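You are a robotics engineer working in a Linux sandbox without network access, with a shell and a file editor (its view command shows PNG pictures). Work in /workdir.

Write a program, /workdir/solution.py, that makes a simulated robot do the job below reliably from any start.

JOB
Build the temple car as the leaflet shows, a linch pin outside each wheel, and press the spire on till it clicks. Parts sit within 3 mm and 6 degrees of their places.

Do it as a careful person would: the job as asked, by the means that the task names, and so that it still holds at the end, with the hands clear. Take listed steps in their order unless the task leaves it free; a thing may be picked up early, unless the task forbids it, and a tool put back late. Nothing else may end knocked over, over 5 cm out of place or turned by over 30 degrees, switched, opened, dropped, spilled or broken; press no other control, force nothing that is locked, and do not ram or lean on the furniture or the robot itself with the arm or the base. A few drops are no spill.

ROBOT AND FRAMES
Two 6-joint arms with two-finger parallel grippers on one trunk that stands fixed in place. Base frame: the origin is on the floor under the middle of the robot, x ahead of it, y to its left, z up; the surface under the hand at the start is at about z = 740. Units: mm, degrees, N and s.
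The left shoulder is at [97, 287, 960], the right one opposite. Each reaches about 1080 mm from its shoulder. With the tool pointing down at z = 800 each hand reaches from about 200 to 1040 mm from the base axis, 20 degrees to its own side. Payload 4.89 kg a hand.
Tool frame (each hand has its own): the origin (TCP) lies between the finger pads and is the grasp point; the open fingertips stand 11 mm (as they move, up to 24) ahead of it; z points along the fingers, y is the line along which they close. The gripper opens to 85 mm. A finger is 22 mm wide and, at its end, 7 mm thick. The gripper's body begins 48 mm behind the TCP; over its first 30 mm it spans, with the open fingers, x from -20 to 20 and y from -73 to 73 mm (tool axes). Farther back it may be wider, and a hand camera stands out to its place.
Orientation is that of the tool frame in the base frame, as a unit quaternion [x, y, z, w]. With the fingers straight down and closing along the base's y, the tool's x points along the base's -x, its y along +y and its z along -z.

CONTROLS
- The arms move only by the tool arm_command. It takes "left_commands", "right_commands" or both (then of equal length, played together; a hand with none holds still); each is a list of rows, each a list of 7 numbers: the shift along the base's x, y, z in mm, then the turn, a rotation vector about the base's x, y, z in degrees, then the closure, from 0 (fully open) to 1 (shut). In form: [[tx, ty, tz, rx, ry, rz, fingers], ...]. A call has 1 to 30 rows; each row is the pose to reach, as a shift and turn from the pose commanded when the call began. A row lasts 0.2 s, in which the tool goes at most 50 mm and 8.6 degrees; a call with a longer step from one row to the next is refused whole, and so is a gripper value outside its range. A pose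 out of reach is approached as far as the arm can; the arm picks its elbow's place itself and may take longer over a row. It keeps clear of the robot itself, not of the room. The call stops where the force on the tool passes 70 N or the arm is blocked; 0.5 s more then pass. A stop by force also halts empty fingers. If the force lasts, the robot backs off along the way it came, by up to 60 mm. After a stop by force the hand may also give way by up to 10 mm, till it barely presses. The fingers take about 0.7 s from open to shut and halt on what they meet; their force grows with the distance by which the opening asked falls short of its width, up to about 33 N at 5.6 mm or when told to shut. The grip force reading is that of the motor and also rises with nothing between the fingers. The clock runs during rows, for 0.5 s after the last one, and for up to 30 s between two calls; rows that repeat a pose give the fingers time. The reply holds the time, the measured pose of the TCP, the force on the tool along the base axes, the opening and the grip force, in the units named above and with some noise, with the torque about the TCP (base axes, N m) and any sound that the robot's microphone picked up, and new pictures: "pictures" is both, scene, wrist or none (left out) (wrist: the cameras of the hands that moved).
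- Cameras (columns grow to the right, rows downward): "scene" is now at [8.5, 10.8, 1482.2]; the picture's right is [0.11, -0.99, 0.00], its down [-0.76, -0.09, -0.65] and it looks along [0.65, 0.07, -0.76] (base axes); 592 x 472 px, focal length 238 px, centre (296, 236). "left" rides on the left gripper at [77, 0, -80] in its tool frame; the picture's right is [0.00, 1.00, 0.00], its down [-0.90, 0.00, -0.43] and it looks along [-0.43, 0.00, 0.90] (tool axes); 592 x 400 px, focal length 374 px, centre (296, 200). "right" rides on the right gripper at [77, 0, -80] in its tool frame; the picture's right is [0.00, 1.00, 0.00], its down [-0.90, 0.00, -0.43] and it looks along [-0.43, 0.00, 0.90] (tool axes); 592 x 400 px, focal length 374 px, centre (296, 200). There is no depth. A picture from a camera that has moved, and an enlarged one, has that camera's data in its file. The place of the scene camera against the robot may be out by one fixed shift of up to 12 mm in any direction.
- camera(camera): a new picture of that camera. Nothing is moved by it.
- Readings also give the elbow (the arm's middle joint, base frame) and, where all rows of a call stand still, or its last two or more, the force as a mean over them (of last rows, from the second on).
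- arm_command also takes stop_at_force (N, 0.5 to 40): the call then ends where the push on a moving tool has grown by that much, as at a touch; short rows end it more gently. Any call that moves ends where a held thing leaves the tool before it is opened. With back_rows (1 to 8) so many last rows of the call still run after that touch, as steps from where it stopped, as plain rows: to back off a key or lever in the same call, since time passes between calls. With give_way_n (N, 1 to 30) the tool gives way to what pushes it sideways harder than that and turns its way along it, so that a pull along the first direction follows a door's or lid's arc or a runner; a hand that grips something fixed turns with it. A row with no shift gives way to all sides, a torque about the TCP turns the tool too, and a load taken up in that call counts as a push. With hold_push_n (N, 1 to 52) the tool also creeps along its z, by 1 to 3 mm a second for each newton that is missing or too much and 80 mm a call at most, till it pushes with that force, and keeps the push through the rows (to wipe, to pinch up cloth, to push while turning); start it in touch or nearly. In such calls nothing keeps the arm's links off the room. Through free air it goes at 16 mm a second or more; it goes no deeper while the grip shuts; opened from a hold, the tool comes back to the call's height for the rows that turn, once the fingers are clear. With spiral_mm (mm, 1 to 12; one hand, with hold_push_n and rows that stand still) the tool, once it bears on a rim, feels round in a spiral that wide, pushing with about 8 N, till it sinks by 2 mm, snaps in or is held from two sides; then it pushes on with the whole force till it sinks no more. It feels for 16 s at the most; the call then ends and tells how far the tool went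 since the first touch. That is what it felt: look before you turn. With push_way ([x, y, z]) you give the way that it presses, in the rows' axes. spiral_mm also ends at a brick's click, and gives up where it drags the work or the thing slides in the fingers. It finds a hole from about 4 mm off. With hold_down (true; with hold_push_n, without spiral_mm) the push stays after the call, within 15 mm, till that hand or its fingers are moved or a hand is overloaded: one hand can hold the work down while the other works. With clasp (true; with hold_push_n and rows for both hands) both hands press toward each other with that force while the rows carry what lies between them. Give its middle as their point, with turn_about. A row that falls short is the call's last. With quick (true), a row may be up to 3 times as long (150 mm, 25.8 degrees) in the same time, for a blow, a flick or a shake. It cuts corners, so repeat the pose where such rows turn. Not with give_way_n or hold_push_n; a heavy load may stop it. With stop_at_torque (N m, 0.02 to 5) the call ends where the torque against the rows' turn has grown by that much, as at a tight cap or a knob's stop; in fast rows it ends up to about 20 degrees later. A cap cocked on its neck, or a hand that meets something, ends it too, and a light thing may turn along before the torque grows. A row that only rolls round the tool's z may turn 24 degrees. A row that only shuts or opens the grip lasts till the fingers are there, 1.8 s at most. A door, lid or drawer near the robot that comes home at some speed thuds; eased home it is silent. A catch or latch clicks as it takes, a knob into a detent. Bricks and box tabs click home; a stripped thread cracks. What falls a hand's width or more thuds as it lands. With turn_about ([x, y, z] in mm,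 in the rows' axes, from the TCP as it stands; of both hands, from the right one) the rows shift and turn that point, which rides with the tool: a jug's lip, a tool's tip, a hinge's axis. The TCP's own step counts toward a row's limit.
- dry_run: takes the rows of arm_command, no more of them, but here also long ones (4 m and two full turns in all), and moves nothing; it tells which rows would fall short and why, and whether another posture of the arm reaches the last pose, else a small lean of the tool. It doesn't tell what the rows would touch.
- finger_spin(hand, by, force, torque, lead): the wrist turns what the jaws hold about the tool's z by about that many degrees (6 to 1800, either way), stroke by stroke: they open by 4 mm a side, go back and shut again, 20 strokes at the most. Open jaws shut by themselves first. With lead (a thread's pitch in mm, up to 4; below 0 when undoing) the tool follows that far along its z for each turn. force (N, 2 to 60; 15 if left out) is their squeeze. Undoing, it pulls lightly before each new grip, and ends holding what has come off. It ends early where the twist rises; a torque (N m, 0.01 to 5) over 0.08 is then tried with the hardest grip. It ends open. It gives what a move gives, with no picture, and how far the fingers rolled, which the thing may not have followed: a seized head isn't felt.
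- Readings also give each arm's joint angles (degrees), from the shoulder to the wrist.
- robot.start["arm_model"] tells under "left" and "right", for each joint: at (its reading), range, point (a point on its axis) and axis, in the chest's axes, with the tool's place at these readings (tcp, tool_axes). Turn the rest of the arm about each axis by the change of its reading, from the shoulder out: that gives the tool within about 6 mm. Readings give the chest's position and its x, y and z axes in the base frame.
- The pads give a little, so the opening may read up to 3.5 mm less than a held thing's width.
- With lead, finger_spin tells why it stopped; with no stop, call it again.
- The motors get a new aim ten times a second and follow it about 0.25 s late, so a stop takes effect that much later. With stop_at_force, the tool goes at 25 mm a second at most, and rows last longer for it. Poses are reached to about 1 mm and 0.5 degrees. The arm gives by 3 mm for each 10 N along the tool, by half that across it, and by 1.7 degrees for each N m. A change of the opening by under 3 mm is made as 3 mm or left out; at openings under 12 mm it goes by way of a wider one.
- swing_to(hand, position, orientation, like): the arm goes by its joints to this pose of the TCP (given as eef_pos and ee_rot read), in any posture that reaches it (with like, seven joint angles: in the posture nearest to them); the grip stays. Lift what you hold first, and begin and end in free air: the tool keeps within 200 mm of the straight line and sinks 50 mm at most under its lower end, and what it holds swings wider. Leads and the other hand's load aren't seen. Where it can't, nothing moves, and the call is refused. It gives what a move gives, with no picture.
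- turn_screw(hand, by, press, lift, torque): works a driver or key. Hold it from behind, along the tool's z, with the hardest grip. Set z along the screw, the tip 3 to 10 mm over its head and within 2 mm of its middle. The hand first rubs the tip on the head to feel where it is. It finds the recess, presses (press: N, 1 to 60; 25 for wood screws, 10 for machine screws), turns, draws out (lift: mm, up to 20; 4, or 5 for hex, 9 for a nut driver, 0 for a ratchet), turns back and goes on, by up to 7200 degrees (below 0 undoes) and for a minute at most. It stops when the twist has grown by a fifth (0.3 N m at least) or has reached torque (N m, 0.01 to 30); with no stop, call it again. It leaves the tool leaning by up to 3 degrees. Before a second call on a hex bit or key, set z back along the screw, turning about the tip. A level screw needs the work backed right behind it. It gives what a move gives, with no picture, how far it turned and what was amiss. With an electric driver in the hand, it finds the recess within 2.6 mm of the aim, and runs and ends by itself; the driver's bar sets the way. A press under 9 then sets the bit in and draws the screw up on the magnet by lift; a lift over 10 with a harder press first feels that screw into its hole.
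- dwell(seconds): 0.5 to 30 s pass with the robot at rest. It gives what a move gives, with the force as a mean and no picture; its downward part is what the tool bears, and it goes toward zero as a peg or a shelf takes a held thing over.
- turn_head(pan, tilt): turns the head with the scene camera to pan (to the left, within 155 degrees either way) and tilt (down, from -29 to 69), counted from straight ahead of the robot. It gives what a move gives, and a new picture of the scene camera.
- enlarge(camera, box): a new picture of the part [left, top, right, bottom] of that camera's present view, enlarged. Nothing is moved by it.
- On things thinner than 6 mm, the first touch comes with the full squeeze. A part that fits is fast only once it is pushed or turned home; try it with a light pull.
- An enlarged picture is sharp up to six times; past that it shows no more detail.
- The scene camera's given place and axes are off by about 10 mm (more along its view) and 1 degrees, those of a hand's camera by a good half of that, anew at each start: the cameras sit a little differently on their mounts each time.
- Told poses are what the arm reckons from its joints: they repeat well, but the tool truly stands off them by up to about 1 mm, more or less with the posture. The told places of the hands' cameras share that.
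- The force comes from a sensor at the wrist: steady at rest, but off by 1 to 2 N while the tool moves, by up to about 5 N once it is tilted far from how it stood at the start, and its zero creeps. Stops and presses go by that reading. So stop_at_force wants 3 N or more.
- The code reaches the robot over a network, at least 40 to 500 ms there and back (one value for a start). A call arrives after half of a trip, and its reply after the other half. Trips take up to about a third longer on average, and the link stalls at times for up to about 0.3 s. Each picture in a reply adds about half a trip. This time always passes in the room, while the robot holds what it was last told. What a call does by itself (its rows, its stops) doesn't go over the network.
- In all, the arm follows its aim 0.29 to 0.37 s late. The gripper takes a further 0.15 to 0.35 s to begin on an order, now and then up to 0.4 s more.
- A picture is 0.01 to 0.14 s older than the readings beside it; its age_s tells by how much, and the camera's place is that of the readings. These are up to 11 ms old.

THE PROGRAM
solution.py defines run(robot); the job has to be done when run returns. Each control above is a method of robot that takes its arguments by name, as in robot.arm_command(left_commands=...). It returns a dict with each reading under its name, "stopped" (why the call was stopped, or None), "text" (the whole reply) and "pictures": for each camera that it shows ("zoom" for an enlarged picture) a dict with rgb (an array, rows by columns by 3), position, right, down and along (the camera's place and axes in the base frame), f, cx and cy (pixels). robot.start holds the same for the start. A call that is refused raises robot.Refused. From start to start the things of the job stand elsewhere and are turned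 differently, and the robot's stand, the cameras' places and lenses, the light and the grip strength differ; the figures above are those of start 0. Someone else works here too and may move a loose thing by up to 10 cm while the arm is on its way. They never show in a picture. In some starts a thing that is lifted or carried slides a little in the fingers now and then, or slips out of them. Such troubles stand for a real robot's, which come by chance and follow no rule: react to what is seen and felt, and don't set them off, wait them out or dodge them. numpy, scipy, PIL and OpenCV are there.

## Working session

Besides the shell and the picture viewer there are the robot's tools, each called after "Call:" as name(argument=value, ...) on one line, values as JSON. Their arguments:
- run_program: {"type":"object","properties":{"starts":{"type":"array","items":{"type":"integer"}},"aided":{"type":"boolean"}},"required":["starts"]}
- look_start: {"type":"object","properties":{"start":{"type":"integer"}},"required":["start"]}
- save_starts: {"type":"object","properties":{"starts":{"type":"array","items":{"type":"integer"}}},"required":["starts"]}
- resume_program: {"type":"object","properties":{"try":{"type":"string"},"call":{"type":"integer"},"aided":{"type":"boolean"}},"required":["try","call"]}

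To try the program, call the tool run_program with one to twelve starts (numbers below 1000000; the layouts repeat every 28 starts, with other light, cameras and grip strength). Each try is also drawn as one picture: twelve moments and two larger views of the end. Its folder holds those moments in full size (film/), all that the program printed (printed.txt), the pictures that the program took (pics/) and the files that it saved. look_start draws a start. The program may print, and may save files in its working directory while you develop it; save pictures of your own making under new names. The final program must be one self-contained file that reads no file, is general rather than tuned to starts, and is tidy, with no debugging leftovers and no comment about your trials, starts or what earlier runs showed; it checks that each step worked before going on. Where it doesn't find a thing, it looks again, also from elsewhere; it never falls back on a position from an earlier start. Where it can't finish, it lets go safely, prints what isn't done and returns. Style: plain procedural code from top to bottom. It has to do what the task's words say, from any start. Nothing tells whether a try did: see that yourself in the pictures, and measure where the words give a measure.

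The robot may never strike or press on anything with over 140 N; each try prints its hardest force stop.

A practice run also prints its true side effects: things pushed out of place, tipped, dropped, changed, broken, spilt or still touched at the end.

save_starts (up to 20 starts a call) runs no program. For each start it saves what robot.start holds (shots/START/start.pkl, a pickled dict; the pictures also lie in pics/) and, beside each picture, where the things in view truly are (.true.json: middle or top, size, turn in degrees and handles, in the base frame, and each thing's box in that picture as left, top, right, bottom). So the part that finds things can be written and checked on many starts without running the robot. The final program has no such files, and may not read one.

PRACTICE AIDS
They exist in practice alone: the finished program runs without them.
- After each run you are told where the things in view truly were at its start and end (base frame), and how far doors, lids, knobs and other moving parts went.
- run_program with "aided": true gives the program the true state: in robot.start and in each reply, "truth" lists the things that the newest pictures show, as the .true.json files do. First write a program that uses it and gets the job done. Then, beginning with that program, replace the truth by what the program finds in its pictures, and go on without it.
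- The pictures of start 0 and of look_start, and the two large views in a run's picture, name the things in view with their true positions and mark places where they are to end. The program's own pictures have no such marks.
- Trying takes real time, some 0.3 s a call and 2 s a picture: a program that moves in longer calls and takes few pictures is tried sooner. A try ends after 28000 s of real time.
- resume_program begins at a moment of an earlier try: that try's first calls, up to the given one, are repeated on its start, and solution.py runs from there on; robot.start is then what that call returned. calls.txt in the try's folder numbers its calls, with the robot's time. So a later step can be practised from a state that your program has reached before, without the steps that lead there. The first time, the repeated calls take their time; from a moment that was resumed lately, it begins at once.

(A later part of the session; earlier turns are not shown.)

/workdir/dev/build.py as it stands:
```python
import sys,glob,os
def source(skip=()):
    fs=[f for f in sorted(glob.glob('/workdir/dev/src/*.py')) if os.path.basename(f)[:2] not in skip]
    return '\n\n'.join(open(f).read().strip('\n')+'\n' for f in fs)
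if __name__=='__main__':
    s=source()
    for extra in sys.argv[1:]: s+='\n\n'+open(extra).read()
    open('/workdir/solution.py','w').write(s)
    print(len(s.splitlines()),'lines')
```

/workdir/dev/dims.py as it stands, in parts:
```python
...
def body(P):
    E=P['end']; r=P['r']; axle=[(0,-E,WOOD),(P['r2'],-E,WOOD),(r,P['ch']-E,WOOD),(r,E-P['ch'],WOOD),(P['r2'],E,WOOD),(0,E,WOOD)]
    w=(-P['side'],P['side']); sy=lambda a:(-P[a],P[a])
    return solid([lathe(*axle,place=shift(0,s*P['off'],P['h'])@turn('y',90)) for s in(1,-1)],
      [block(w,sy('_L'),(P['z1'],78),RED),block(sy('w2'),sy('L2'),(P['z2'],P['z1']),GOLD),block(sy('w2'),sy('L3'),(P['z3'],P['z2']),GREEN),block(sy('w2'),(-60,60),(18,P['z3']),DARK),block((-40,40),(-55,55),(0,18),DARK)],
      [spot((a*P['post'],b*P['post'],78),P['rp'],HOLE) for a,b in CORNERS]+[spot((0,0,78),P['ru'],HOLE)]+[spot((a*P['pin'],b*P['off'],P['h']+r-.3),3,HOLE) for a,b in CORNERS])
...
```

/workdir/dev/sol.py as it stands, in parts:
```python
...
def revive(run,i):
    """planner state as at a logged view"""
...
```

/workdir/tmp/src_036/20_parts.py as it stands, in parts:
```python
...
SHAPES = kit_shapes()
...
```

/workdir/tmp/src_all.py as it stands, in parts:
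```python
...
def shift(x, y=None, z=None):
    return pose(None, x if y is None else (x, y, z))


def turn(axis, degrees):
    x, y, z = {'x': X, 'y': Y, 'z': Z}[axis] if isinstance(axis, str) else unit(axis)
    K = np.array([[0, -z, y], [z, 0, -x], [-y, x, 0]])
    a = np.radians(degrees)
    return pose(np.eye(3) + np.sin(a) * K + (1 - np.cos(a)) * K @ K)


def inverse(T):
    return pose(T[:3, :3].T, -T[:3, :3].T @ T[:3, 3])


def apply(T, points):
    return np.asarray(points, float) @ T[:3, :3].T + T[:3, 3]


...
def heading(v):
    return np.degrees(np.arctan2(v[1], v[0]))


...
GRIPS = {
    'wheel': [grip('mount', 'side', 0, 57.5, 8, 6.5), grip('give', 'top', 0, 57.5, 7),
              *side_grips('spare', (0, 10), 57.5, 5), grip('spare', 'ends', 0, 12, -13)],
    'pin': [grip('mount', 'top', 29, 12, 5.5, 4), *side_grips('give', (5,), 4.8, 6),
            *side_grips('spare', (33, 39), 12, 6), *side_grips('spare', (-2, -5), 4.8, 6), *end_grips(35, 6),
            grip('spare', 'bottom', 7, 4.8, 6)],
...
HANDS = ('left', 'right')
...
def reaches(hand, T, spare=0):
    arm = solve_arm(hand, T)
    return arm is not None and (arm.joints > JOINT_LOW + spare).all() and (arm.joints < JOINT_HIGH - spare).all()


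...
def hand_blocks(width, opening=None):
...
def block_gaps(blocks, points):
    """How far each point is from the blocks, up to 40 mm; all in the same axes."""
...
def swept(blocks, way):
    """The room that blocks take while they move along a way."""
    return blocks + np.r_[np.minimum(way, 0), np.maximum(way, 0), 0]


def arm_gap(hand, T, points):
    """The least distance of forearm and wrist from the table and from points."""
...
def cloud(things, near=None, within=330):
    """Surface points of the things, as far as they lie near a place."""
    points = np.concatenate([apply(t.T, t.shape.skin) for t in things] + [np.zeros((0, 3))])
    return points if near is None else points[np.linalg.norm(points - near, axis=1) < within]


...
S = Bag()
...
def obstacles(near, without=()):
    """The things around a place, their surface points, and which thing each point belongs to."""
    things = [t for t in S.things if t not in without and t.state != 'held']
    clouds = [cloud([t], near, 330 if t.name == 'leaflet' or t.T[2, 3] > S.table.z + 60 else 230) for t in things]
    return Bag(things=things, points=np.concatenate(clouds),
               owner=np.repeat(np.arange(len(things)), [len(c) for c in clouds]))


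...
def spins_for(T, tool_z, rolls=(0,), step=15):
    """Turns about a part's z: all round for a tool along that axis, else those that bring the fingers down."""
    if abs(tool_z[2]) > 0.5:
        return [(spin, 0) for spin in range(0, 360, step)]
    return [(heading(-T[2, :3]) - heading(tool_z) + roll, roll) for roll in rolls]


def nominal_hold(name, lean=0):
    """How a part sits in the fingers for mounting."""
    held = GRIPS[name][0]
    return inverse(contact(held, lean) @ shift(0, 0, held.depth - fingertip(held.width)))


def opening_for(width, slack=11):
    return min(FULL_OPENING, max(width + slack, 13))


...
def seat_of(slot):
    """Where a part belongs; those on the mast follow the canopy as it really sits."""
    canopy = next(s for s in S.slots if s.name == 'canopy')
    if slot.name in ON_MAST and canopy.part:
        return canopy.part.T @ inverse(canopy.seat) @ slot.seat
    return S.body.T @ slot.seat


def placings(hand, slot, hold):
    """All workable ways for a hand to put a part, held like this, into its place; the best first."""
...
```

```bash
cd /workdir; cat dev/src/80_mounting.py
```

```text
# ---------------------------------------------------------------- mounting the parts

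# The offsets at which a part is tried in its place; the car and the grip are looked at again before each group.
HOLE_SEARCH = [[(0, 0)], [(0, 0), *ring(1.5, 0, 2)[0][:, :2]], ring(2.9, 0, 1.5)[0][:, :2]]
WHEEL_SEARCH = [[(rise, 0)] for rise in (0.4, 1.3, 0.4, 2.5, -0.9)]


def seat_of(slot):
    """Where a part belongs; those on the mast follow the canopy as it really sits."""
    canopy = next(s for s in S.slots if s.name == 'canopy')
    if slot.name in ON_MAST and canopy.part:
        return canopy.part.T @ inverse(canopy.seat) @ slot.seat
    return S.body.T @ slot.seat


def placings(hand, slot, hold):
    """All workable ways for a hand to put a part, held like this, into its place; the best first."""
    seat, shape, found = seat_of(slot), SHAPES[slot.name], []
    to_tool, width = inverse(hold), GRIPS[slot.name][0].width
    around = obstacles(seat[:3, 3], named('canopy', 'mounted') if slot.name in ON_MAST else [])
    out = hold[:3, 2] * (slot.stroke + 12)
    hands = hand_blocks(width, opening_for(width, 9))
    blocks = np.r_[swept(hands, out), swept(hands, -60 * Z)]
    path = np.concatenate([apply(seat @ shift(0, 0, z), shape.skin) for z in np.arange(0, slot.stroke + 13, 9)])
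    on_path = [t for t in neighbours(Bag(shape=shape, T=seat), slot.stroke) if t.state in ('loose', 'fixed')
               and cKDTree(path).query(cloud([t]), distance_upper_bound=3.5)[0].min() < 3.5]
    if any(t.state == 'fixed' for t in on_path):
        return []
    for spin, roll in spins_for(seat, to_tool[:3, 2], (0, 10, -10), 90 if slot.name == 'canopy' else 15):
        T = seat @ turn('z', spin) @ to_tool
        option = assess(hand, [T, T @ shift(out), T @ shift(0, 0, -60)], blocks, around, 0.8)
        if option:
            option.in_way = list(dict.fromkeys(option.in_way + on_path))
            option.cost += abs(roll) / 8 + 10 * len(on_path)
            option.slot, option.spin = slot, spin
            found.append(option)
    return sorted(found, key=lambda option: option.cost)


def best_placing(hand, name, hold):
    options = [o for slot in S.slots if slot.name == name and not slot.part for o in placings(hand, slot, hold)[:1]]
    return min(options, key=lambda option: option.cost, default=None)


def fetch(name):
    """Does the next thing that brings a part of this name toward a hand that can mount it."""
    if not named(name):
        return search(name)
    plans, mounters = [], []
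    for lean in (0,) if name in ('wheel', 'pin') else LEANS:
        if plans:
            break
        placing = {hand: best_placing(hand, name, nominal_hold(name, lean)) for hand in HANDS}
        mounters += sorted((hand for hand in HANDS if placing[hand]), key=lambda hand: placing[hand].cost)
        for thing in named(name):
            for hand in HANDS:
                for use, mounter in [('mount', hand), ('give', other(hand))][:1 if lean else 2]:
                    for option in grasps(thing, hand, (use,), (lean,))[:1] if placing[mounter] else []:
                        switch = distance(S.aim[hand], rest_pose(hand)) < 10
                        cost = option.cost + placing[mounter].cost + 2 * (thing.tries - thing.share)
                        plans.append((cost + 3 * (use == 'give') + 0.5 * switch, option, placing[mounter]))
    if not mounters:
        S.ready = False
        S.bad_sites.append(S.body.T)
        raise Trouble('no hand can get at the place of the %s' % name)
    if not plans:
        thing = min(named(name), key=lambda t: (t.tries + (t.share < 0.6), middle(t)[0]))
        direct = abs(thing.T[2, 2]) < 0.7 if name == 'wheel' else thing.T[2, 2] > 0.7
        return move_aside(thing, mounters[0] if direct else other(mounters[0]))
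    _, option, place = min(plans, key=lambda plan: plan[0])
    in_way = option.in_way + [t for t in place.in_way if t is not option.thing]
    if in_way:
        return move_aside(in_way[0])
    if pick(option) and option.grip.use == 'give':
        hand_over(option.hand)


def follow_up(views, name, near=None, within=150):
    """Looks closely, from three sides, where the views show stray colours of a part, till one is found."""
    count = len(S.things)
    for place in suspects(views, name, near, within)[:3]:
        TRACE('suspect', name, place.round())
        close = close_views(name, place)
        discover(close, [name], place, 60)
        if len(S.things) == count:
            S.things += filter(None, [find_perched(close, name, place)])
        if len(S.things) > count:
            return


def search_car(name):
    """Looks whether a part has dropped into one of its places, onto the car or close beside it."""
    views = views_of_car()
    for slot in [slot for slot in S.slots if slot.name == name and not slot.part]:
        slot.part = new_thing(name, seat_of(slot))
        if short_of(name) and locate(views, slot):
            slot.part.state, slot.felt = 'mounted', False
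            S.things.append(slot.part)
        else:
            slot.part = None
    if short_of(name):
        discover(views, [name], middle(S.body), 200)
    if short_of(name):
        follow_up(views, name, middle(S.body), 200)


def search_near(thing):
    """Looks for a thing around the place where it was last known."""
    name, place, views, known = thing.name, np.r_[middle(thing)[:2], S.table.z + 15], [], list(S.things)
    for far, within in ((300, 150), (430, 300)):
        if short_of(name):
            views.append(view_of(nearer_hand(place), place, far))
            review(views[-1], place, within)
            S.things = [t for t in S.things if t in known or t.name != name or t.share > 0.5]
    if short_of(name) and np.linalg.norm((place - middle(S.body))[:2]) < 150:
        search_car(name)
    if short_of(name):
        follow_up(views, name, place, 200)
    if short_of(name):
        search(name)


def search(name):
    """Looks for a part that is not on the list: over the whole table, then all round the car."""
    views = survey()
    if short_of(name):
        follow_up(views, name)
    if short_of(name):
        search_car(name)
    if short_of(name) and not named(name):
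        raise Trouble('no %s is to be seen on the table' % name)


def sight_car(hand, T):
    """Looks at the car past the held part, with the tool's axes as at T."""
    R, thing, best = pose(T[:3, :3]), S.held[hand], None
    target = (named('canopy', 'mounted') + [S.body])[0]
    blocks, points = blocks_of(hand), thinned(surroundings(hand))
    lens = Bag(**vars(S.lens[hand]))
    for far in (230, 290, 360):
        for aside, up in ((0, 0.25), (0.42, 0.15), (-0.42, 0.15), (0.3, 0.3), (-0.3, 0.3)):
            P = shift(apply(target.T, (0, 0, 50)) - apply(R @ CAMERA, np.array([aside, -up, 1]) * far)) @ R
            if reaches(hand, P, 2) and room(hand, P, blocks, points) > 25:
                lens.T, lens.fingers = P @ CAMERA, [fingers_at(hand, P)]
                others = [t for t in car_parts() if t is not target]
                edges = visible_edges(lens, target, others + [Bag(shape=thing.shape, T=P @ thing.hold)])
                score = len(edges.points) / far * (1 - abs(aside) / 3)
                if best is None or score > best[0]:
                    best = score, P
    if best is not None:
        travel(hand, best[1])
    view = look(hand) if best is not None else view_of(hand, middle(S.body), 300)
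    keep_track(hand, view)
    return view


def replan(option):
    """The placing nearest to a planned one that suits how the part now sits in the fingers."""
    options = [o for o in placings(option.hand, option.slot, S.held[option.hand].hold) if not o.in_way]
    return min(options, key=lambda o: o.cost + turned(o.T, option.T) / 30, default=None)


def standing_out(slot, thing):
    return apply(inverse(seat_of(slot)), thing.T[:3, 3])[2]


def insert(option, aside):
    """Feeds the held part into its place, set off by `aside`. Tells whether it went in; if not, it backs out."""
    hand, slot = option.hand, option.slot
    thing, rest = S.held[hand], force_on(hand)

    def at(out):
        return seat_of(slot) @ shift(*(slot.relief + aside), out) @ turn('z', option.spin) @ inverse(thing.hold)

    stops = [at(slot.stroke + 6), at(slot.stroke + 2)]
    if slot.name == 'wheel':
        # The car slides away sooner than a force stop acts, so the push is read at rest, part of the way in.
        met = feel(hand, stops + [at(slot.stroke - 14)], 4)
        push = (force_on(hand) - rest) @ seat_of(slot)[:3, :3]
        slot.relief = slot.relief + np.clip(0.35 * push[:2], -1, 1)
        TRACE('wheel stage', met, push)
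        if not met and push[2] < 1.6:
            feel(hand, [at(slot.stroke - 16), at(0)], 4)
    else:
        feel(hand, stops + [at(4 if slot.name == 'green tier' else 0)], 4, 3 if slot.stroke < 30 else 5)
    TRACE('insert', slot.name, aside, 'out', standing_out(slot, thing), 'at', apply(inverse(seat_of(slot)), thing.T[:3, 3])[:2], 'F', force_on(hand) - rest)
    if standing_out(slot, thing) < slot.stroke - (24 if slot.name == 'wheel' else 5) or not holds(hand):
        thing.seat, slot.part, slot.felt = inverse(S.body.T) @ thing.T, thing, holds(hand)
        let_go(hand, 'mounted', 9, 75)
        return True
    glide(hand, at(slot.stroke + 8), 5)
    return False


def locate(views, slot):
    """Fits the part of a place to views. Tells whether it is there; None if too little of it shows."""
    thing, seat = slot.part, seat_of(slot)
    others = [t for t in S.things if t is not thing]
    spin = turn('z', heading((inverse(seat) @ thing.T)[:3, 0]))
    guided = stiffness([0.6, 0.6, 4], [1, 1, 2], seat[:3, :3]), (3, 1.5, 0.8)
    askew = stiffness([4, 4, 6], [10, 10, 5], seat[:3, :3]), (8, 5, 3, 1.5, 0.8)
    trials = [(out, guided) for out in (0, *np.arange(standing_out(slot, thing), 3, -6), *np.arange(6, slot.stroke, 6))]
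    best = None
    for out, (prior, stages) in trials + [(slot.stroke - less, askew) for less in (0, 9)]:
        found = fit(Bag(shape=thing.shape, T=seat @ shift(0, 0, out) @ spin), views, prior, others, stages)
        for_it, shown = sum((evidence(view, found, others) for view in views), np.zeros(2))
        if out == 0 and (shown < 60 or found.count < 12):
            return None
        agreement, aside = for_it / max(shown, 60), np.hypot(*apply(inverse(seat), found.T[:3, 3])[:2])
        found.score = found.share + agreement
        if prior is askew[0]:
            there = found.share > 0.7 and agreement > 0.4 and aside < 10
        else:
            there = aside < 3 and (convincing(agreement, found.share) or agreement > 0.1 and found.share > 0.75)
        if there and (best is None or found.score > best.score + 0.15):
            best = found
        if best and best.score > 1.25:
            break
    TRACE('seated', slot.name, S.slots.index(slot), best and 'share %.2f n %d score %.2f at %s tilt %.1f' % (best.share, best.count, best.score, apply(inverse(seat), best.T[:3, 3]), angle(best.T[:3, 2], seat[:3, 2])))
    if best:
        thing.T, thing.seat, slot.seen = best.T, inverse(S.body.T) @ best.T, True
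    return best is not None


def views_of_car():
    """Slanting views of the car from sides far apart, each set right by the body that it shows."""
    top, views = max(middle(t)[2] for t in car_parts()), []
    for hand in go_around(np.r_[S.body.T[:2, 3], (S.table.z + top) / 2], 230 + 0.7 * (top - S.table.z)):
        view, before = look(hand), S.body.T
        if keep_track(hand, view):
            if views and distance(S.body.T, before) < 4:
                view.T = before @ inverse(S.body.T) @ view.T
                place_body(before)
            views.append(view)
    return views


def regrip(slot):
    """Takes a part that is on the car in the fingers again. Gives the placing that seats it; None if they cannot."""
    thing, seat = slot.part, seat_of(slot)
    out, width = standing_out(slot, thing), GRIPS[slot.name][0].width
    thing.state = 'held'
    options = [(o.cost + abs(lean) / 7, o) for hand, lean in product(HANDS, LEANS)
               for o in placings(hand, slot, nominal_hold(slot.name, lean))[:1] if not o.in_way]
    thing.state = 'mounted'
    if not options:
        return None
    option = min(options, key=lambda pair: pair[0])[1]
    hand, T = option.hand, shift(out * seat[:3, 2]) @ option.T
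    if barely_in(slot):
        T = shift(thing.T[:3, 3]) @ swing(seat[:3, 2], thing.T[:3, 2]) @ shift(-seat[:3, 3]) @ option.T
    TRACE('regrip', slot.name, out)
    travel(hand, T @ shift(0, 0, -60), opening_for(width, 9))
    if feel(hand, [T], 5):
        glide(hand, S.aim[hand] @ shift(0, 0, -60), 12, 1)
        return None
    close_on(hand, thing, inverse(T) @ thing.T, width)
    return option


def barely_in(slot):
    return standing_out(slot, slot.part) > 0.6 * slot.stroke


def take_off(slot):
    """Draws a part out of its place and sets it down on the table."""
    way = (slot.stroke + 12 - standing_out(slot, slot.part)) * seat_of(slot)[:3, 2]
    option = regrip(slot)
    if not option:
        raise Trouble('the %s cannot be taken off again' % slot.name)
    slot.part = None
    S.inspected.clear()
    feel(option.hand, [shift(way) @ S.aim[option.hand]], 10, 3)
    put_down(option.hand)


def reseat(slot):
    """Takes a part that stands out of its place in the fingers again and pushes it home."""
    thing, option = slot.part, regrip(slot)
    if option:
        feel(option.hand, [option.T], 4 if slot.name == 'wheel' else 12, 3)
        thing.seat = inverse(S.body.T) @ thing.T
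        let_go(option.hand, 'mounted', 9, 75)


def sits_well(slot):
    leeway = 2.5 if slot.name == 'wheel' else 2.8
    return standing_out(slot, slot.part) < leeway and angle(slot.part.T[:3, 2], seat_of(slot)[:3, 2]) < 5.5


def look_closely(slot):
    """Looks at one place from nearby, from several sides if need be. Tells whether its part shows there."""
    outside = heading(S.body.T[:3, :3] @ (slot.seat[:3, 3] + 1e-3 * X))
    for yaw in outside + np.array([-30, 30, -75, 75]):
        hands = sorted(HANDS, key=lambda h: -distance(S.aim[h], rest_pose(h)))
        spots = [(hand, vantage(hand, middle(slot.part), yaw, far, -15)) for far in (220, 300) for hand in hands]
        hand, T = next((pair for pair in spots if pair[1] is not None), spots[0])
        if T is not None:
            travel(hand, T, FULL_OPENING)
            poses = [seat_of(slot) @ shift(0, 0, out) for out in (-5, slot.stroke)]
            points = np.concatenate([apply(P, slot.part.shape.skin) for P in poses])
            if keep_track(hand, look(hand)) and locate([look(hand, points)], slot):
                return True
    return False


def lies_elsewhere(name):
    """Whether more parts of a name lie about than there are free places for."""
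    survey()
    if count_over(name) < 1:
        views = views_of_car()
        discover(views, [name], middle(S.body), 200)
        if count_over(name) < 1:
            follow_up(views, name, middle(S.body), 200)
    return count_over(name) > 0


def require_part(slot):
    """Looks closely at a place, and frees it if its part is not there."""
    slot.seen = look_closely(slot)
    if not slot.seen and (not slot.felt or lies_elsewhere(slot.name)):
        lose(slot.part)
        slot.part = None
        raise Trouble('the %s is not in its place' % slot.name)


def settle(slot):
    """Sees to a doubtful place: a part that stands out is pushed home, or taken off if it is barely in."""
    for last in (False, False, True):
        require_part(slot)
        if last or not slot.seen or sits_well(slot):
            return
        if barely_in(slot):
            take_off(slot)
            raise Trouble('the %s was barely in its place' % slot.name)
        reseat(slot)


def inspect(slots):
    """Looks at these places from several sides, and sees to the doubtful ones."""
    views = views_of_car()
    for slot in [slot for slot in slots if locate(views, slot) is False or not sits_well(slot)]:
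        settle(slot)


def mount(hand):
    """Puts the held part into a free place of its kind, feeling round for the hole, and checks that it sits there."""
    thing, falls = S.held[hand], S.falls
    option = best_placing(hand, thing.name, thing.hold)
    for slot in S.slots:
        slot.relief = np.array([S.heights[hand] - S.table.z if slot.name == 'wheel' else 0, 0])
    for asides in WHEEL_SEARCH if thing.name == 'wheel' else HOLE_SEARCH:
        if option and not option.in_way:
            review(sight_car(hand, option.T), option.T[:3, 3], 90)
            option = replan(option)
        if option and not option.in_way:
            TRACE('mount', hand, thing.name, S.slots.index(option.slot), 'gap', option.gap, 'yaw', heading(option.T[:3, 0]))
            travel(hand, shift((option.slot.stroke + 12) * seat_of(option.slot)[:3, 2]) @ option.T)
            check_load(hand)
            option = replan(option)
        if not option or option.in_way:
            return put_down(hand, other(hand))
        if any(insert(option, aside) for aside in asides):
            view = look(hand)
            if not (keep_track(hand, view) and locate([view], option.slot) and sits_well(option.slot)):
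                settle(option.slot)
            return
        if S.falls > falls:
            raise Trouble('something fell as the %s was put in' % thing.name)
    raise Trouble('the %s does not go into its place' % thing.name)


def press_spire():
    """Presses on the spire's tip with one of the shut fingers, harder and harder till it clicks."""
    slot = S.slots[-1]
    tip = seat_of(slot)[:3, 3] + (SHAPES['spire'].skin[:, 2].max() + 2) * Z
    around = obstacles(tip, [slot.part])
    options = [assess(hand, [T, shift(0, 0, 50) @ T], hand_blocks(0), around) for hand in HANDS
               for yaw in range(0, 360, 30) for T in [shift(tip) @ downward(yaw) @ shift(0, 3.5, -fingertip(0))]]
    options = [o for o in options if o]
    if not options:
        raise Trouble('no hand can get over the spire')
    option = min(options, key=lambda o: o.cost + distance(o.T, S.aim[o.hand]) / 200)
    hand = option.hand
    travel(hand, shift(0, 0, 30) @ option.T, 0)
    if feel(hand, [shift(0, 0, 8) @ option.T, shift(0, 0, -6) @ option.T], 4, 2.5):
        for force in (15, 24, 33, 42, 52, 52):
            if not S.clicked:
                play({hand: [S.aim[hand]] * 8}, 0, hold_push_n=force)
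                TRACE('press', force, tool(hand)[2, 3] - option.T[2, 3], force_on(hand), S.clicked)
    glide(hand, shift(0, 0, 80) @ S.aim[hand], 8)
    if not S.clicked:
        raise Trouble('the spire has not clicked')
```

```bash
cd /workdir/dev; cat sol.py | head -120; grep -n "site\|TROUBLE\|slid" ../runs/036_start53/log.txt | cut -c1-220 | head -40
```

```text
import build, pickle
exec(compile(build.source(),'/workdir/tmp/src_all.py','exec'))
open('/workdir/tmp/src_all.py','w').write(build.source())
from lg import load, sheet
def overlay(view,things,others=(),match=0,scale=1,crop=None):
    im=np.ascontiguousarray(view.rgb.copy()); off=np.zeros(2)
    if crop is not None:
        px=np.concatenate([project(view,apply(t.T,t.shape.skin)) for t in things]); lo=np.maximum(px.min(0)-8,0).astype(int); hi=np.minimum(px.max(0)+8,im.shape[1::-1]).astype(int)
        if (hi-lo).min()>4: im=im[lo[1]:hi[1],lo[0]:hi[0]]; off=lo
        scale=min(crop[0]/im.shape[1],crop[1]/im.shape[0])
    if scale!=1: im=cv2.resize(im,None,fx=scale,fy=scale,interpolation=cv2.INTER_CUBIC)
    for t in things:
        e=visible_edges(view,t,[o for o in list(things)+list(others) if o is not t])
        if not len(e.points): continue
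        px=project(view,apply(t.T,e.points))
        for p in px: cv2.circle(im,tuple(int(v) for v in ((p-off)*scale-0.5)*16),16,(0,255,255),-1,cv2.LINE_AA,4)
        if match:
            q,w=match_edges(view,e,t.T,match)
            for p,k in zip(q,w):
                if k>0.3: cv2.circle(im,tuple(int(v) for v in ((p-off)*scale-0.5)*16),14,(255,0,255),-1,cv2.LINE_AA,4)
    return im
def classimg(view):
    m=colours_of(view); pal=np.array([[255,0,0],[0,200,0],[255,200,0],[0,120,255],[255,255,255]],np.float32)
    k=m[:5].argmax(0); return (pal[k]*m[:5].max(0)[...,None]).astype(np.uint8)
def views_of(run, only=None):
    out=[]; f=open(f'/workdir/runs/{run}/views.pkl','rb')
    while True:
        try: d=pickle.load(f)
        except Exception: break
        if only is not None and len(out) not in only: out.append(None); continue
        v=Bag(**d)
        for M in (v.T,v.told): u,_,w=np.linalg.svd(M[:3,:3]); M[:3,:3]=u@w
        v.rgb=cv2.imdecode(v.png,1); v.colours=None
        v.fingers=[Bag(shape=finger_shape(round(v.width,1)),T=v.tool)] if v.width is not None else []
        v.things=[Bag(shape=SHAPES[t['name']],share=0,**t) for t in v.things]
        out.append(v)
    return out
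def restore(v): S.table=Bag(**v.table); S.things=list(v.things)
def revive(run,i):
    """planner state as at a logged view"""
    v=views_of(run,[i])[i]; restore(v); S.body=named('body','base')[0]; S.slots=leaflet_steps(); S.site=None; S.failed_grasps=[]; S.bad_sites=[]; S.used_places=[]; S.lost=[]
    S.aim={h:rest_pose(h) for h in HANDS}; S.held={h:None for h in HANDS}; S.opening={h:85.2 for h in HANDS}; S.readings={}
    for h in HANDS: S.readings.update({h+'_eef_pos':S.aim[h][:3,3],h+'_ee_rot':Rotation.from_matrix(S.aim[h][:3,:3]).as_quat(),h+'_grip_width':85.2})
    for t in S.things:
        t.tries=0; t.stuck=False; t.studied=None
        if t.state=='mounted': min((s for s in S.slots if s.name==t.name),key=lambda s:distance(s.seat,t.seat)).part=t
    return v
182: 119.4 c47 v22 site (array([0., 0., 0.]), 0.0, np.float64(3.5999999999999996), False, [])
189: 163.7 c55 v24 TROUBLE stopped in row 6 (left hand): the held thing left the tool; the commanded pose is now the measured one 
326: 395.4 c139 v52 TROUBLE no hand can get at the place of the wheel 
330: 401.3 c142 v53 site (array([-40.,   0.,   0.]), 24.000000000000004, np.float64(3.7666666666666666), False, [])
338: 434.8 c154 v56 slid True False [0.86 1.   0.  ] 0.37
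339: 434.8 c154 v56 site (array([-20.,   0.,   0.]), 0.0, np.float64(1.6333333333333333), False, [])
345: 457.2 c165 v59 slid True False [1.04 0.1  0.  ] 0.5
346: 457.2 c165 v59 site (array([0., 0., 0.]), 0.0, np.float64(0.0), False, [])
578:1123.5 c427 v145 TROUBLE stopped in row 14 (left hand): the held thing left the tool; the commanded pose is now the measured one 
```

```bash
cd /workdir/dev; cat src/50_motion.py
```

```text
# ---------------------------------------------------------------- moving

S = Bag()


class Trouble(Exception):
    """A step did not go as planned."""


def note(reply):
    """Records a reply's readings and sounds; once something has fallen, the car is due to be inspected again."""
    S.readings.update(reply)
    heard = str(reply.get('heard', ''))
    S.clicked = 'pop' not in heard and (S.clicked or 'snap' in heard or 'click' in heard)
    if 'thud' in heard:
        S.falls += 1
        S.inspected.clear()
    return reply


def tool(hand):
    return pose(Rotation.from_quat(S.readings[hand + '_ee_rot']).as_matrix(), S.readings[hand + '_eef_pos'])


def width_of(hand):
    return S.readings[hand + '_grip_width']


def force_on(hand):
    return np.array(S.readings[hand + '_ft_force'], float)


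def between(A, B, share):
    T = rotation(share * rotation_vector(B @ inverse(A))) @ A
    T[:3, 3] = A[:3, 3] + share * (B[:3, 3] - A[:3, 3])
    return T


def distance(A, B):
    return float(np.linalg.norm(A[:3, 3] - B[:3, 3]))


def turned(A, B):
    return float(np.degrees(np.linalg.norm(rotation_vector(B @ inverse(A)))))


def straight(A, B, step=44):
    count = int(np.ceil(max(distance(A, B) / step, turned(A, B) / min(7.5, step), 1e-6)))
    return [between(A, B, (k + 1) / count) for k in range(count)]


def by_joints(hand, A, B, step=44):
    """A straight way for the TCP, on which the wrist turns the way round that its joints allow."""
    a, b = solve_arm(hand, A), solve_arm(hand, B)
    if a is None or b is None:
        return straight(A, B, step)

    def at(share):
        return pose(tool_axes(hand, a.joints + share * (b.joints - a.joints)),
                    A[:3, 3] + share * (B[:3, 3] - A[:3, 3]))

    rate = 8 * max(turned(at(k / 8), at((k + 1) / 8)) for k in range(8))
    count = int(np.ceil(max(distance(A, B), rate * 5.9, 1e-6) / step))
    return [at((k + 1) / count) for k in range(count)]


def command_row(hand, T):
    """The row of arm_command that takes a hand from its present aim to a pose."""
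    move, twist = T[:3, 3] - S.aim[hand][:3, 3], np.degrees(rotation_vector(T @ inverse(S.aim[hand])))
    return [*map(float, move), *map(float, twist), max(0.0, 1 - S.opening[hand] / FULL_OPENING)]


def play(ways, pause=2, **options):
    """Plays a list of tool poses for each given hand, in as many calls as that takes."""
    length = max(len(way) for way in ways.values()) + pause
    ways = {hand: way + way[-1:] * (length - len(way)) for hand, way in ways.items()}
    done = 0
    while done < length:
        end = done + 1
        while end < min(length, done + 30) and all(turned(S.aim[h], way[end]) < 160 for h, way in ways.items()):
            end += 1
        commands = {hand + '_commands': [command_row(hand, T) for T in way[done:end]] for hand, way in ways.items()}
        reply = note(S.robot.arm_command(**commands, **options))
        for hand, way in ways.items():
            trust = 1.0 if reply['stopped'] or distance(way[end - 1], tool(hand)) > 4 else 0.4 * (end == length)
            S.aim[hand] = between(way[end - 1], tool(hand), trust)
        for hand in HANDS:
            if S.held[hand]:
                S.held[hand].T = tool(hand) @ S.held[hand].hold
        if reply['stopped']:
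            break
        done = end
    return reply


def follow(ways, pause=2):
    """Plays ways through free air, where nothing should stop the hands."""
    stopped = play(ways, pause)['stopped']
    if stopped:
        raise Trouble(stopped)


def glide(hand, T, step=20, pause=2):
    follow({hand: straight(S.aim[hand], T, step)}, pause)


def feel(hand, stops, force, step=5):
    """Goes straight from stop to stop unless it meets something. Tells whether it did."""
    way = [T for A, B in zip([S.aim[hand]] + stops, stops) for T in straight(A, B, step)]
    return bool(play({hand: way}, 1, stop_at_force=force)['stopped'])


def set_fingers(hand, opening):
    S.opening[hand] = float(np.clip(opening, 0, FULL_OPENING))
    play({hand: [S.aim[hand]]}, 1)


def surroundings(hand, without=()):
    """Points on all that this hand has to keep clear of."""
    things = [t for t in S.things if t is not S.held[hand] and t not in without]
    return np.r_[cloud(things), hand_cloud(other(hand), tool(other(hand)), width_of(other(hand)))]


def load_blocks(hold, shape):
    """The room that a held thing takes, in tool axes, as slices across the fingers."""
    points = apply(hold, shape.skin)
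    cuts = np.linspace(points[:, 1].min(), points[:, 1].max(), 8)
    slices = [points[(points[:, 1] > a - 1.3) & (points[:, 1] < b + 1.3)] for a, b in zip(cuts[:-1], cuts[1:])]
    return np.array([[*p.min(0), *p.max(0), DARK] for p in slices if len(p)])


def room(hand, T, blocks, points):
    """How far the hand, with these blocks, and its arm stay from the points and the table."""
    return min(block_gap(blocks, apply(inverse(T), points)), arm_gap(hand, T, points) + 10,
               apply(T, block_corners(blocks))[:, 2].min() - S.table.z + 4)


def blocks_of(hand):
    held = S.held[hand]
    if held:
        return np.r_[hand_blocks(width_of(hand)), load_blocks(held.hold, held.shape)]
    return hand_blocks(*sorted((width_of(hand), S.opening[hand])))


def raised(hand, T, z):
    """The pose straight above T at this height, or as high as the arm reaches."""
    poses = (shift(0, 0, rise) @ T for rise in np.arange(z - T[2, 3], 0, -10))
    return next((P for P in poses if reaches(hand, P, -2)), T)


def route(hand, goal):
    """The lowest clear way to a pose: straight, or up, across and down. It is slow where room is short."""
    start, blocks, points = S.aim[hand], blocks_of(hand), thinned(surroundings(hand), 5)
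    ends = []
    for T in (start, goal):
        gaps = [room(hand, shift(0, 0, up) @ T, blocks, points) for up in (0, 10, 20, 40)]
        gap = min(gaps) if min(gaps) > 1.2 else gaps[0]
        ends.append((T, min(0.6 * gap, gap - 1)))

    def leg(A, B):
        way, owed, before = [], 0, A
        for T in by_joints(hand, A, B, 10.9):
            gap = room(hand, T, blocks, points) if reaches(hand, T, -4) else -100
            if gap < min(24, *(least + np.hypot(*(T - end)[:2, 3]) / 3 for end, least in ends)):
                return None
            care = 1 if gap > 25 else 2 if gap > 10 else 4
            owed += care
            if owed > 4:
                way.append(before)
                owed = care
            before = T
        return way + [B]

    way = leg(start, goal)
    if way:
        return way
    heights = np.arange(min(start[2, 3], goal[2, 3]) + 25, S.table.z + 480, 25)
    offsets, cautions = ((0, 0), (70, 0), (0, 70), (140, 70)), (True, False) if S.held[hand] else (False,)
    for over_table, (back, ahead), z, pull in product(cautions, offsets, heights, (0, 60, 140)):
        first, last = start @ shift(0, 0, -back), goal @ shift(0, 0, -ahead)
        A, B = (raised(hand, T, z) for T in (first, last))
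        C, D = (raised(hand, shift(pull * unit((shoulder(hand) - T[:3, 3]) * (1, 1, 0))) @ T, z) for T in (A, B))
        if over_table and pull and not on_table(np.array([C[:3, 3], D[:3, 3]]), 30).all():
            continue
        stops, way = [start, first, A, C, D, B, last, goal], []
        for P, Q in zip(stops[:-1], stops[1:]):
            steps = leg(P, Q) if distance(P, Q) + turned(P, Q) > 0.5 else []
            if steps is None:
                break
            way += steps + steps[-1:]
        else:
            return way[:-1]
    raise Trouble('no clear way for the %s hand' % hand)


def rest_pose(hand):
    return shift(430, side(hand) * 560, S.table.z + 270) @ downward(180)


def travel(hand, goal, opening=None, alone=True):
    """Takes a hand through free air to a pose; the other one first gets out of the way."""
    if alone and distance(S.aim[other(hand)], rest_pose(other(hand))) > 10:
        travel(other(hand), rest_pose(other(hand)), alone=False)
    if opening is not None:
        S.opening[hand] = float(min(opening, FULL_OPENING))
    follow({hand: route(hand, goal)})
```

```bash
cd /workdir/dev; export OMP_NUM_THREADS=1; sed -n 1,140p src/70_handling.py
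```

```text
# ---------------------------------------------------------------- picking up, putting down, handing over

HOVER = 85.0
LEANS = (0, 15, -15, 28, -28)


def obstacles(near, without=()):
    """The things around a place, their surface points, and which thing each point belongs to."""
    things = [t for t in S.things if t not in without and t.state != 'held']
    clouds = [cloud([t], near, 330 if t.name == 'leaflet' or t.T[2, 3] > S.table.z + 60 else 230) for t in things]
    return Bag(things=things, points=np.concatenate(clouds),
               owner=np.repeat(np.arange(len(things)), [len(c) for c in clouds]))


def assess(hand, poses, blocks, around, least=1.5):
    """What it costs to use the room of these blocks at the first pose, and the loose things in the way; or None."""
    arms = [solve_arm(hand, T) for T in poses]
    if not all(reaches(hand, T) for T in poses) or abs(arms[0].joints[5] - arms[-1].joints[5]) > 90:
        return None
    gaps = block_gaps(blocks, apply(inverse(poses[0]), around.points))
    in_way = [around.things[k] for k in np.unique(around.owner[gaps < least])]
    if any(t.state != 'loose' for t in in_way) or arm_gap(hand, poses[0], around.points[::5]) < 12:
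        return None
    spare = min(np.minimum(arm.joints - JOINT_LOW, JOINT_HIGH - arm.joints).min() for arm in arms)
    twist = abs(arms[0].joints[5] - solve_arm(hand, S.aim[hand]).joints[5])
    gap, stretch = gaps.min(initial=40), ramp(arms[0].joints[2], 60, 15)
    return Bag(hand=hand, T=poses[0], in_way=in_way, gap=gap,
               cost=10 * len(in_way) + 12 / (1 + max(least, gap)) + 3 / (1 + spare) + stretch + twist / 250)


def spins_for(T, tool_z, rolls=(0,), step=15):
    """Turns about a part's z: all round for a tool along that axis, else those that bring the fingers down."""
    if abs(tool_z[2]) > 0.5:
        return [(spin, 0) for spin in range(0, 360, step)]
    return [(heading(-T[2, :3]) - heading(tool_z) + roll, roll) for roll in rolls]


def nominal_hold(name, lean=0):
    """How a part sits in the fingers for mounting."""
    held = GRIPS[name][0]
    return inverse(contact(held, lean) @ shift(0, 0, held.depth - fingertip(held.width)))


def opening_for(width, slack=11):
    return min(FULL_OPENING, max(width + slack, 13))


def free_pushes(thing, length):
    """The level shifts of this length along which a thing stays clear of the others, each with the gap at its end."""
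    own, around = thinned(cloud([thing]), 3), obstacles(middle(thing), [thing]).points
    low = cKDTree(np.r_[around[around[:, 2] < own[:, 2].max() + 2], [-1e4 * Z]])

    def gap(points, most):
        return min(most, low.query(points, distance_upper_bound=most)[0].min())

    least = gap(own, 3) - 1.2
    for course in range(0, 360, 15):
        push = length * turn('z', course)[:3, 0]
        if all(gap(own + share * push, 3) > least for share in (0.15, 0.4, 0.7, 1)):
            yield push, gap(own[::5] + push, 40)


def way_out(thing):
    """How a thing has to be drawn along the table before it can be lifted past the car; None if there is no way."""
    above, own = cKDTree(cloud(car_parts())[:, :2]), thinned(cloud([thing]) * (1, 1, 0), 2)[:, :2]

    def gap(push):
        return above.query(own + push[:2], distance_upper_bound=20)[0].min()

    if footing(thing) > S.table.z or gap(np.zeros(3)) > 1.5:
        return np.zeros(3)
    for length in (12, 25, 45):
        pushes = [push for push, _ in free_pushes(thing, length) if gap(push) > 4]
        if pushes:
            return max(pushes, key=gap)
    return None


def grasps(thing, hand, uses, leans=(0,)):
    """Workable ways for a hand to pick a thing up with a grip of these uses, the best first."""
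    around, draw, found = obstacles(middle(thing), [thing]), way_out(thing), []
    for lean in [] if draw is None else leans:
        if any(option.cost < 3 + abs(lean) / 7 for option in found):
            break
        step = 15 if not lean else 90 if thing.name == 'canopy' else 30
        for T in [thing.T, thing.T @ turn('x', 180)][:1 + (thing.name == 'wheel')]:
            for held in [g for g in GRIPS[thing.name] if g.use in uses]:
                for spin, roll in spins_for(T, held.frame[:3, 2], (0, 12, -12, 25, -25), step):
                    C = T @ turn('z', spin) @ contact(held, lean)
                    option = angle(C[:3, 2], -Z) < held.slant and grasp_at(thing, hand, held, C, around, draw)
                    if option:
                        option.hold, option.lean = inverse(option.T) @ T, lean
                        hidden = apply(option.hold, thing.shape.centre)[0] < -8
                        option.cost += abs(lean) / 7 + abs(roll) / 12 + 1.5 * (held.use == 'spare') + 0.5 * hidden
                        option.cost += 1.5 * sum(distance(option.T, F) < 15 and turned(option.T, F) < 50
                                                 for F in S.failed_grasps)
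                        found.append(option)
    return sorted(found, key=lambda option: option.cost)


def grasp_at(thing, hand, held, C, around, draw):
    """The grasp at a contact frame, as deep and as wide open as the table and the neighbours allow."""
    if not reaches(hand, C @ shift(0, 0, held.depth - fingertip(held.width)), -3):
        return None
    best, floor = None, footing(thing)
    for slack in (11, 7):
        opening = opening_for(held.width, slack)
        fingers = finger_blocks(held.width + 2.5, opening)
        corners = block_corners(hand_blocks(held.width + 2.5, opening))
        for less in np.arange(0, max(held.depth - 2.4, 0.1), 0.5):
            T = C @ shift(0, 0, held.depth - less - fingertip(held.width))
            if apply(T, corners)[:, 2].min() > floor + 1.4 \
                    and block_gap(fingers, apply(inverse(T) @ thing.T, thing.shape.skin)) > 0.2:
                blocks = swept(hand_blocks(held.width, opening), -HOVER * Z)
                option = assess(hand, [T, T @ shift(0, 0, -HOVER)], swept(blocks, draw @ T[:3, :3]), around)
                if option and (best is None or option.cost + 0.6 < best.cost):
                    best = option
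                    best.cost += 0.2 * less + 0.6 * (slack < 11)
                    best.thing, best.grip, best.opening, best.draw = thing, held, opening, draw
                if option or floor == S.table.z and thing.studied is None:
                    break
        if best and best.gap > 6:
            break
    return best


def holds(hand):
    """Whether the fingers are still on the thing that they took."""
    return S.held[hand] is not None and abs(width_of(hand) + 1 - S.held[hand].width) < 3.5


def require_hold(hand):
    if not holds(hand):
        raise Trouble('the %s has slipped out of the fingers' % S.held[hand].name)


def check_load(hand, eye=None):
    """Measures how the held thing sits in the fingers, with their own camera or the other one. False if it is amiss."""
    thing, eye = S.held[hand], eye or hand
    require_hold(hand)
```

```bash
cd /workdir/dev; export OMP_NUM_THREADS=1; cat > /tmp/a.py <<'E'
from sol import *
import time
for vi in (22,52):
    v=revive('036_start53',vi)
    print('view',vi,'body',S.body.T[:3,3].round(1),heading(S.body.T[:3,0]))
    for k,slot in enumerate(S.slots[:8]):
        if slot.part: continue
        for hand in HANDS:
            hold=nominal_hold(slot.name)
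            seat=seat_of(slot); to_tool=inverse(hold); width=GRIPS[slot.name][0].width
            around=obstacles(seat[:3,3],[])
            out=hold[:3,2]*(slot.stroke+12)
            hands=hand_blocks(width,opening_for(width,9)); blocks=np.r_[swept(hands,out),swept(hands,-60*Z)]
            res=[]
            for spin,roll in spins_for(seat,to_tool[:3,2],(0,10,-10),15)[:3]:
                T=seat@turn('z',spin)@to_tool
                poses=[T,T@shift(out),T@shift(0,0,-60)]
                r=[reaches(hand,P) for P in poses]
                gaps=block_gaps(blocks,apply(inverse(T),around.points))
                j=gaps.argmin()
                res.append((roll,all(r),round(float(gaps.min()),1),around.things[around.owner[j]].name, apply(inverse(S.body.T),around.points[j]).round().tolist(),round(float(arm_gap(hand,T,around.points[::5])),1) if all(r) else None))
            print(k,slot.name,hand,len(placings(hand,slot,hold)),res)
E
python3 - < /tmp/a.py
```

```text
view 22 body [779.8  38.6 740.3] 89.39375868435002
0 wheel left 1 [(0, True, 3.5, 'body', [45.0, 1.0, 66.0], 154.2), (10, True, 0.0, 'body', [45.0, -36.0, 71.0], 151.4), (-10, True, 0.0, 'body', [45.0, 76.0, 78.0], 151.4)]
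0 wheel right 1 [(0, True, 3.5, 'body', [45.0, 1.0, 66.0], 154.2), (10, False, 0.0, 'body', [45.0, -36.0, 71.0], None), (-10, True, 0.0, 'body', [45.0, 76.0, 78.0], 151.4)]
1 wheel left 1 [(0, True, 3.5, 'body', [45.0, -76.0, 66.0], 154.2), (10, True, 0.0, 'body', [45.0, -81.0, 78.0], 136.0), (-10, True, 0.0, 'body', [45.0, -16.0, 78.0], 151.4)]
1 wheel right 0 [(0, False, 3.5, 'body', [45.0, -76.0, 66.0], None), (10, False, 0.0, 'body', [45.0, -81.0, 78.0], None), (-10, False, 0.0, 'body', [45.0, -16.0, 78.0], None)]
2 wheel left 1 [(0, True, 3.5, 'body', [-45.0, -1.0, 78.0], 154.2), (10, True, 0.0, 'body', [-45.0, 76.0, 78.0], 151.4), (-10, True, 0.0, 'body', [-45.0, -36.0, 71.0], 151.4)]
2 wheel right 1 [(0, True, 3.5, 'body', [-45.0, -1.0, 78.0], 154.2), (10, True, 0.0, 'body', [-45.0, 76.0, 78.0], 151.4), (-10, True, 0.0, 'body', [-45.0, -36.0, 71.0], 151.4)]
3 wheel left 1 [(0, True, 3.5, 'body', [-45.0, -81.0, 76.0], 154.2), (10, True, 0.0, 'body', [-45.0, -16.0, 78.0], 151.4), (-10, False, 0.0, 'body', [-45.0, -81.0, 78.0], None)]
3 wheel right 1 [(0, True, 3.5, 'body', [-45.0, -81.0, 76.0], 154.2), (10, True, 0.0, 'body', [-45.0, -16.0, 78.0], 151.4), (-10, False, 0.0, 'body', [-45.0, -81.0, 78.0], None)]
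4 pin left 23 [(0, True, 6.0, 'body', [73.0, 50.0, 38.0], 178.6), (0, True, 5.1, 'body', [85.0, 45.0, 39.0], 178.6), (0, True, 4.6, 'body', [85.0, 45.0, 39.0], 178.6)]
4 pin right 23 [(0, True, 6.0, 'body', [73.0, 50.0, 38.0], 178.6), (0, True, 5.1, 'body', [85.0, 45.0, 39.0], 178.6), (0, True, 4.6, 'body', [85.0, 45.0, 39.0], 178.6)]
5 pin left 23 [(0, True, 6.0, 'body', [73.0, -42.0, 38.0], 177.2), (0, True, 5.1, 'body', [85.0, -47.0, 39.0], 178.1), (0, True, 4.6, 'body', [85.0, -47.0, 39.0], 178.6)]
5 pin right 0 [(0, False, 6.0, 'body', [73.0, -42.0, 38.0], None), (0, False, 5.1, 'body', [85.0, -47.0, 39.0], None), (0, False, 4.6, 'body', [85.0, -47.0, 39.0], None)]
6 pin left 23 [(0, True, 6.0, 'body', [-76.0, 50.0, 38.0], 178.6), (0, True, 4.7, 'body', [-61.0, 45.0, 39.0], 178.6), (0, True, 4.5, 'body', [-45.0, 34.0, 78.0], 178.6)]
6 pin right 23 [(0, True, 6.0, 'body', [-76.0, 50.0, 38.0], 178.6), (0, True, 4.7, 'body', [-61.0, 45.0, 39.0], 178.6), (0, True, 4.5, 'body', [-45.0, 34.0, 78.0], 178.6)]
7 pin left 22 [(0, True, 6.0, 'body', [-81.0, -50.0, 38.0], 178.6), (0, True, 4.7, 'body', [-61.0, -47.0, 39.0], 178.6), (0, True, 4.5, 'body', [-45.0, -59.0, 78.0], 178.6)]
7 pin right 23 [(0, True, 6.0, 'body', [-81.0, -50.0, 38.0], 178.6), (0, True, 4.7, 'body', [-61.0, -47.0, 39.0], 178.6), (0, True, 4.5, 'body', [-45.0, -59.0, 78.0], 178.6)]
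view 52 body [779.4  38.4 739.9] 89.50063283035657
3 wheel left 0 [(0, True, 3.5, 'body', [-45.0, -81.0, 73.0], 153.8), (10, True, 0.0, 'body', [-45.0, -16.0, 78.0], 151.0), (-10, False, 0.0, 'body', [-45.0, -81.0, 78.0], None)]
3 wheel right 0 [(0, True, 3.5, 'body', [-45.0, -81.0, 73.0], 153.8), (10, True, 0.0, 'body', [-45.0, -16.0, 78.0], 151.0), (-10, False, 0.0, 'body', [-45.0, -81.0, 78.0], None)]
4 pin left 3 [(0, True, 3.4, 'wheel', [67.0, 50.0, 42.0], 178.2), (0, True, 1.4, 'wheel', [63.0, 61.0, 49.0], 178.2), (0, True, 0.0, 'wheel', [62.0, 65.0, 54.0], 178.2)]
4 pin right 3 [(0, True, 3.4, 'wheel', [67.0, 50.0, 42.0], 178.2), (0, True, 1.4, 'wheel', [63.0, 61.0, 49.0], 178.2), (0, True, 0.0, 'wheel', [62.0, 65.0, 54.0], 178.2)]
5 pin left 3 [(0, True, 3.5, 'wheel', [66.0, -50.0, 42.0], 178.2), (0, True, 2.0, 'wheel', [66.0, -43.0, 42.0], 178.2), (0, True, 0.0, 'wheel', [61.0, -28.0, 54.0], 178.2)]
5 pin right 0 [(0, False, 3.5, 'wheel', [66.0, -50.0, 42.0], None), (0, False, 2.0, 'wheel', [66.0, -43.0, 42.0], None), (0, False, 0.0, 'wheel', [61.0, -28.0, 54.0], None)]
6 pin left 3 [(0, True, 0.0, 'wheel', [-62.0, 30.0, 55.0], 178.2), (0, True, 0.0, 'wheel', [-58.0, 34.0, 58.0], 178.2), (0, True, 0.0, 'wheel', [-54.0, 32.0, 57.0], 178.2)]
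6 pin right 3 [(0, True, 0.0, 'wheel', [-62.0, 30.0, 55.0], 178.2), (0, True, 0.0, 'wheel', [-58.0, 34.0, 58.0], 178.2), (0, True, 0.0, 'wheel', [-54.0, 32.0, 57.0], 178.2)]
7 pin left 22 [(0, True, 6.0, 'body', [-81.0, -50.0, 38.0], 178.2), (0, True, 4.7, 'body', [-61.0, -47.0, 39.0], 178.2), (0, True, 4.5, 'body', [-45.0, -59.0, 78.0], 178.2)]
7 pin right 23 [(0, True, 6.0, 'body', [-81.0, -50.0, 38.0], 178.2), (0, True, 4.7, 'body', [-61.0, -47.0, 39.0], 178.2), (0, True, 4.5, 'body', [-45.0, -59.0, 78.0], 178.2)]
```

```bash
cd /workdir/dev; export OMP_NUM_THREADS=1; cat > /tmp/a.py <<'E'
from sol import *
import time
for vi in (22,52):
    v=revive('036_start53',vi)
    slot=S.slots[3]; seat=seat_of(slot); shape=SHAPES['wheel']
    path = np.concatenate([apply(seat @ shift(0, 0, z), shape.skin) for z in np.arange(0, slot.stroke + 13, 9)])
    pb=apply(inverse(S.body.T),path); print('path',pb.min(0),pb.max(0))
    for t in S.things:
        if t.state=='fixed':
            c=cloud([t]); d,_=cKDTree(path).query(c); j=d.argmin()
            print(t.name,round(d.min(),1),apply(inverse(S.body.T),c[j]).round(1), 'top',(c[:,2].max()-S.table.z).round())
E
python3 - < /tmp/a.py; grep -n "leaflet" src/20_parts.py
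```

```text
path [-121.5  -75.     3.3] [-45.5 -17.   61.3]
leaflet 115.1 [ -44.5 -186.1   -0.3] top 262.0
path [-121.5  -75.     3.3] [-45.5 -17.   61.3]
leaflet 123.2 [ -39.4 -194.     0. ] top 261.0
pillar rack 343.2 [278.7  77.3  12. ] top 12.0
pin rack 226.0 [180.4 -57.9  21. ] top 21.0
pillar rack 166.3 [-255.3   71.8   12. ] top 12.0
pin rack 35.2 [-155.1  -61.8   21. ] top 21.0
wheel rack 289.9 [199.7 127.1  10. ] top 10.0
wheel rack 74.8 [-176.6   23.    10. ] top 10.0
wheel rack 255.5 [201.   26.6  10. ] top 10.0
wheel rack 152.9 [-181.8  118.6    5. ] top 10.0
pillar rack 1.9 [-48.8 -63.9  12. ] top 12.0
61:        'leaflet': solid([], [block((0, 2), (-215, 215), (0, 305), CREAM)]),
127:def leaflet_steps():
128:    """The places on the body in the leaflet's order; each part goes in against its own z, for `stroke` mm."""
```

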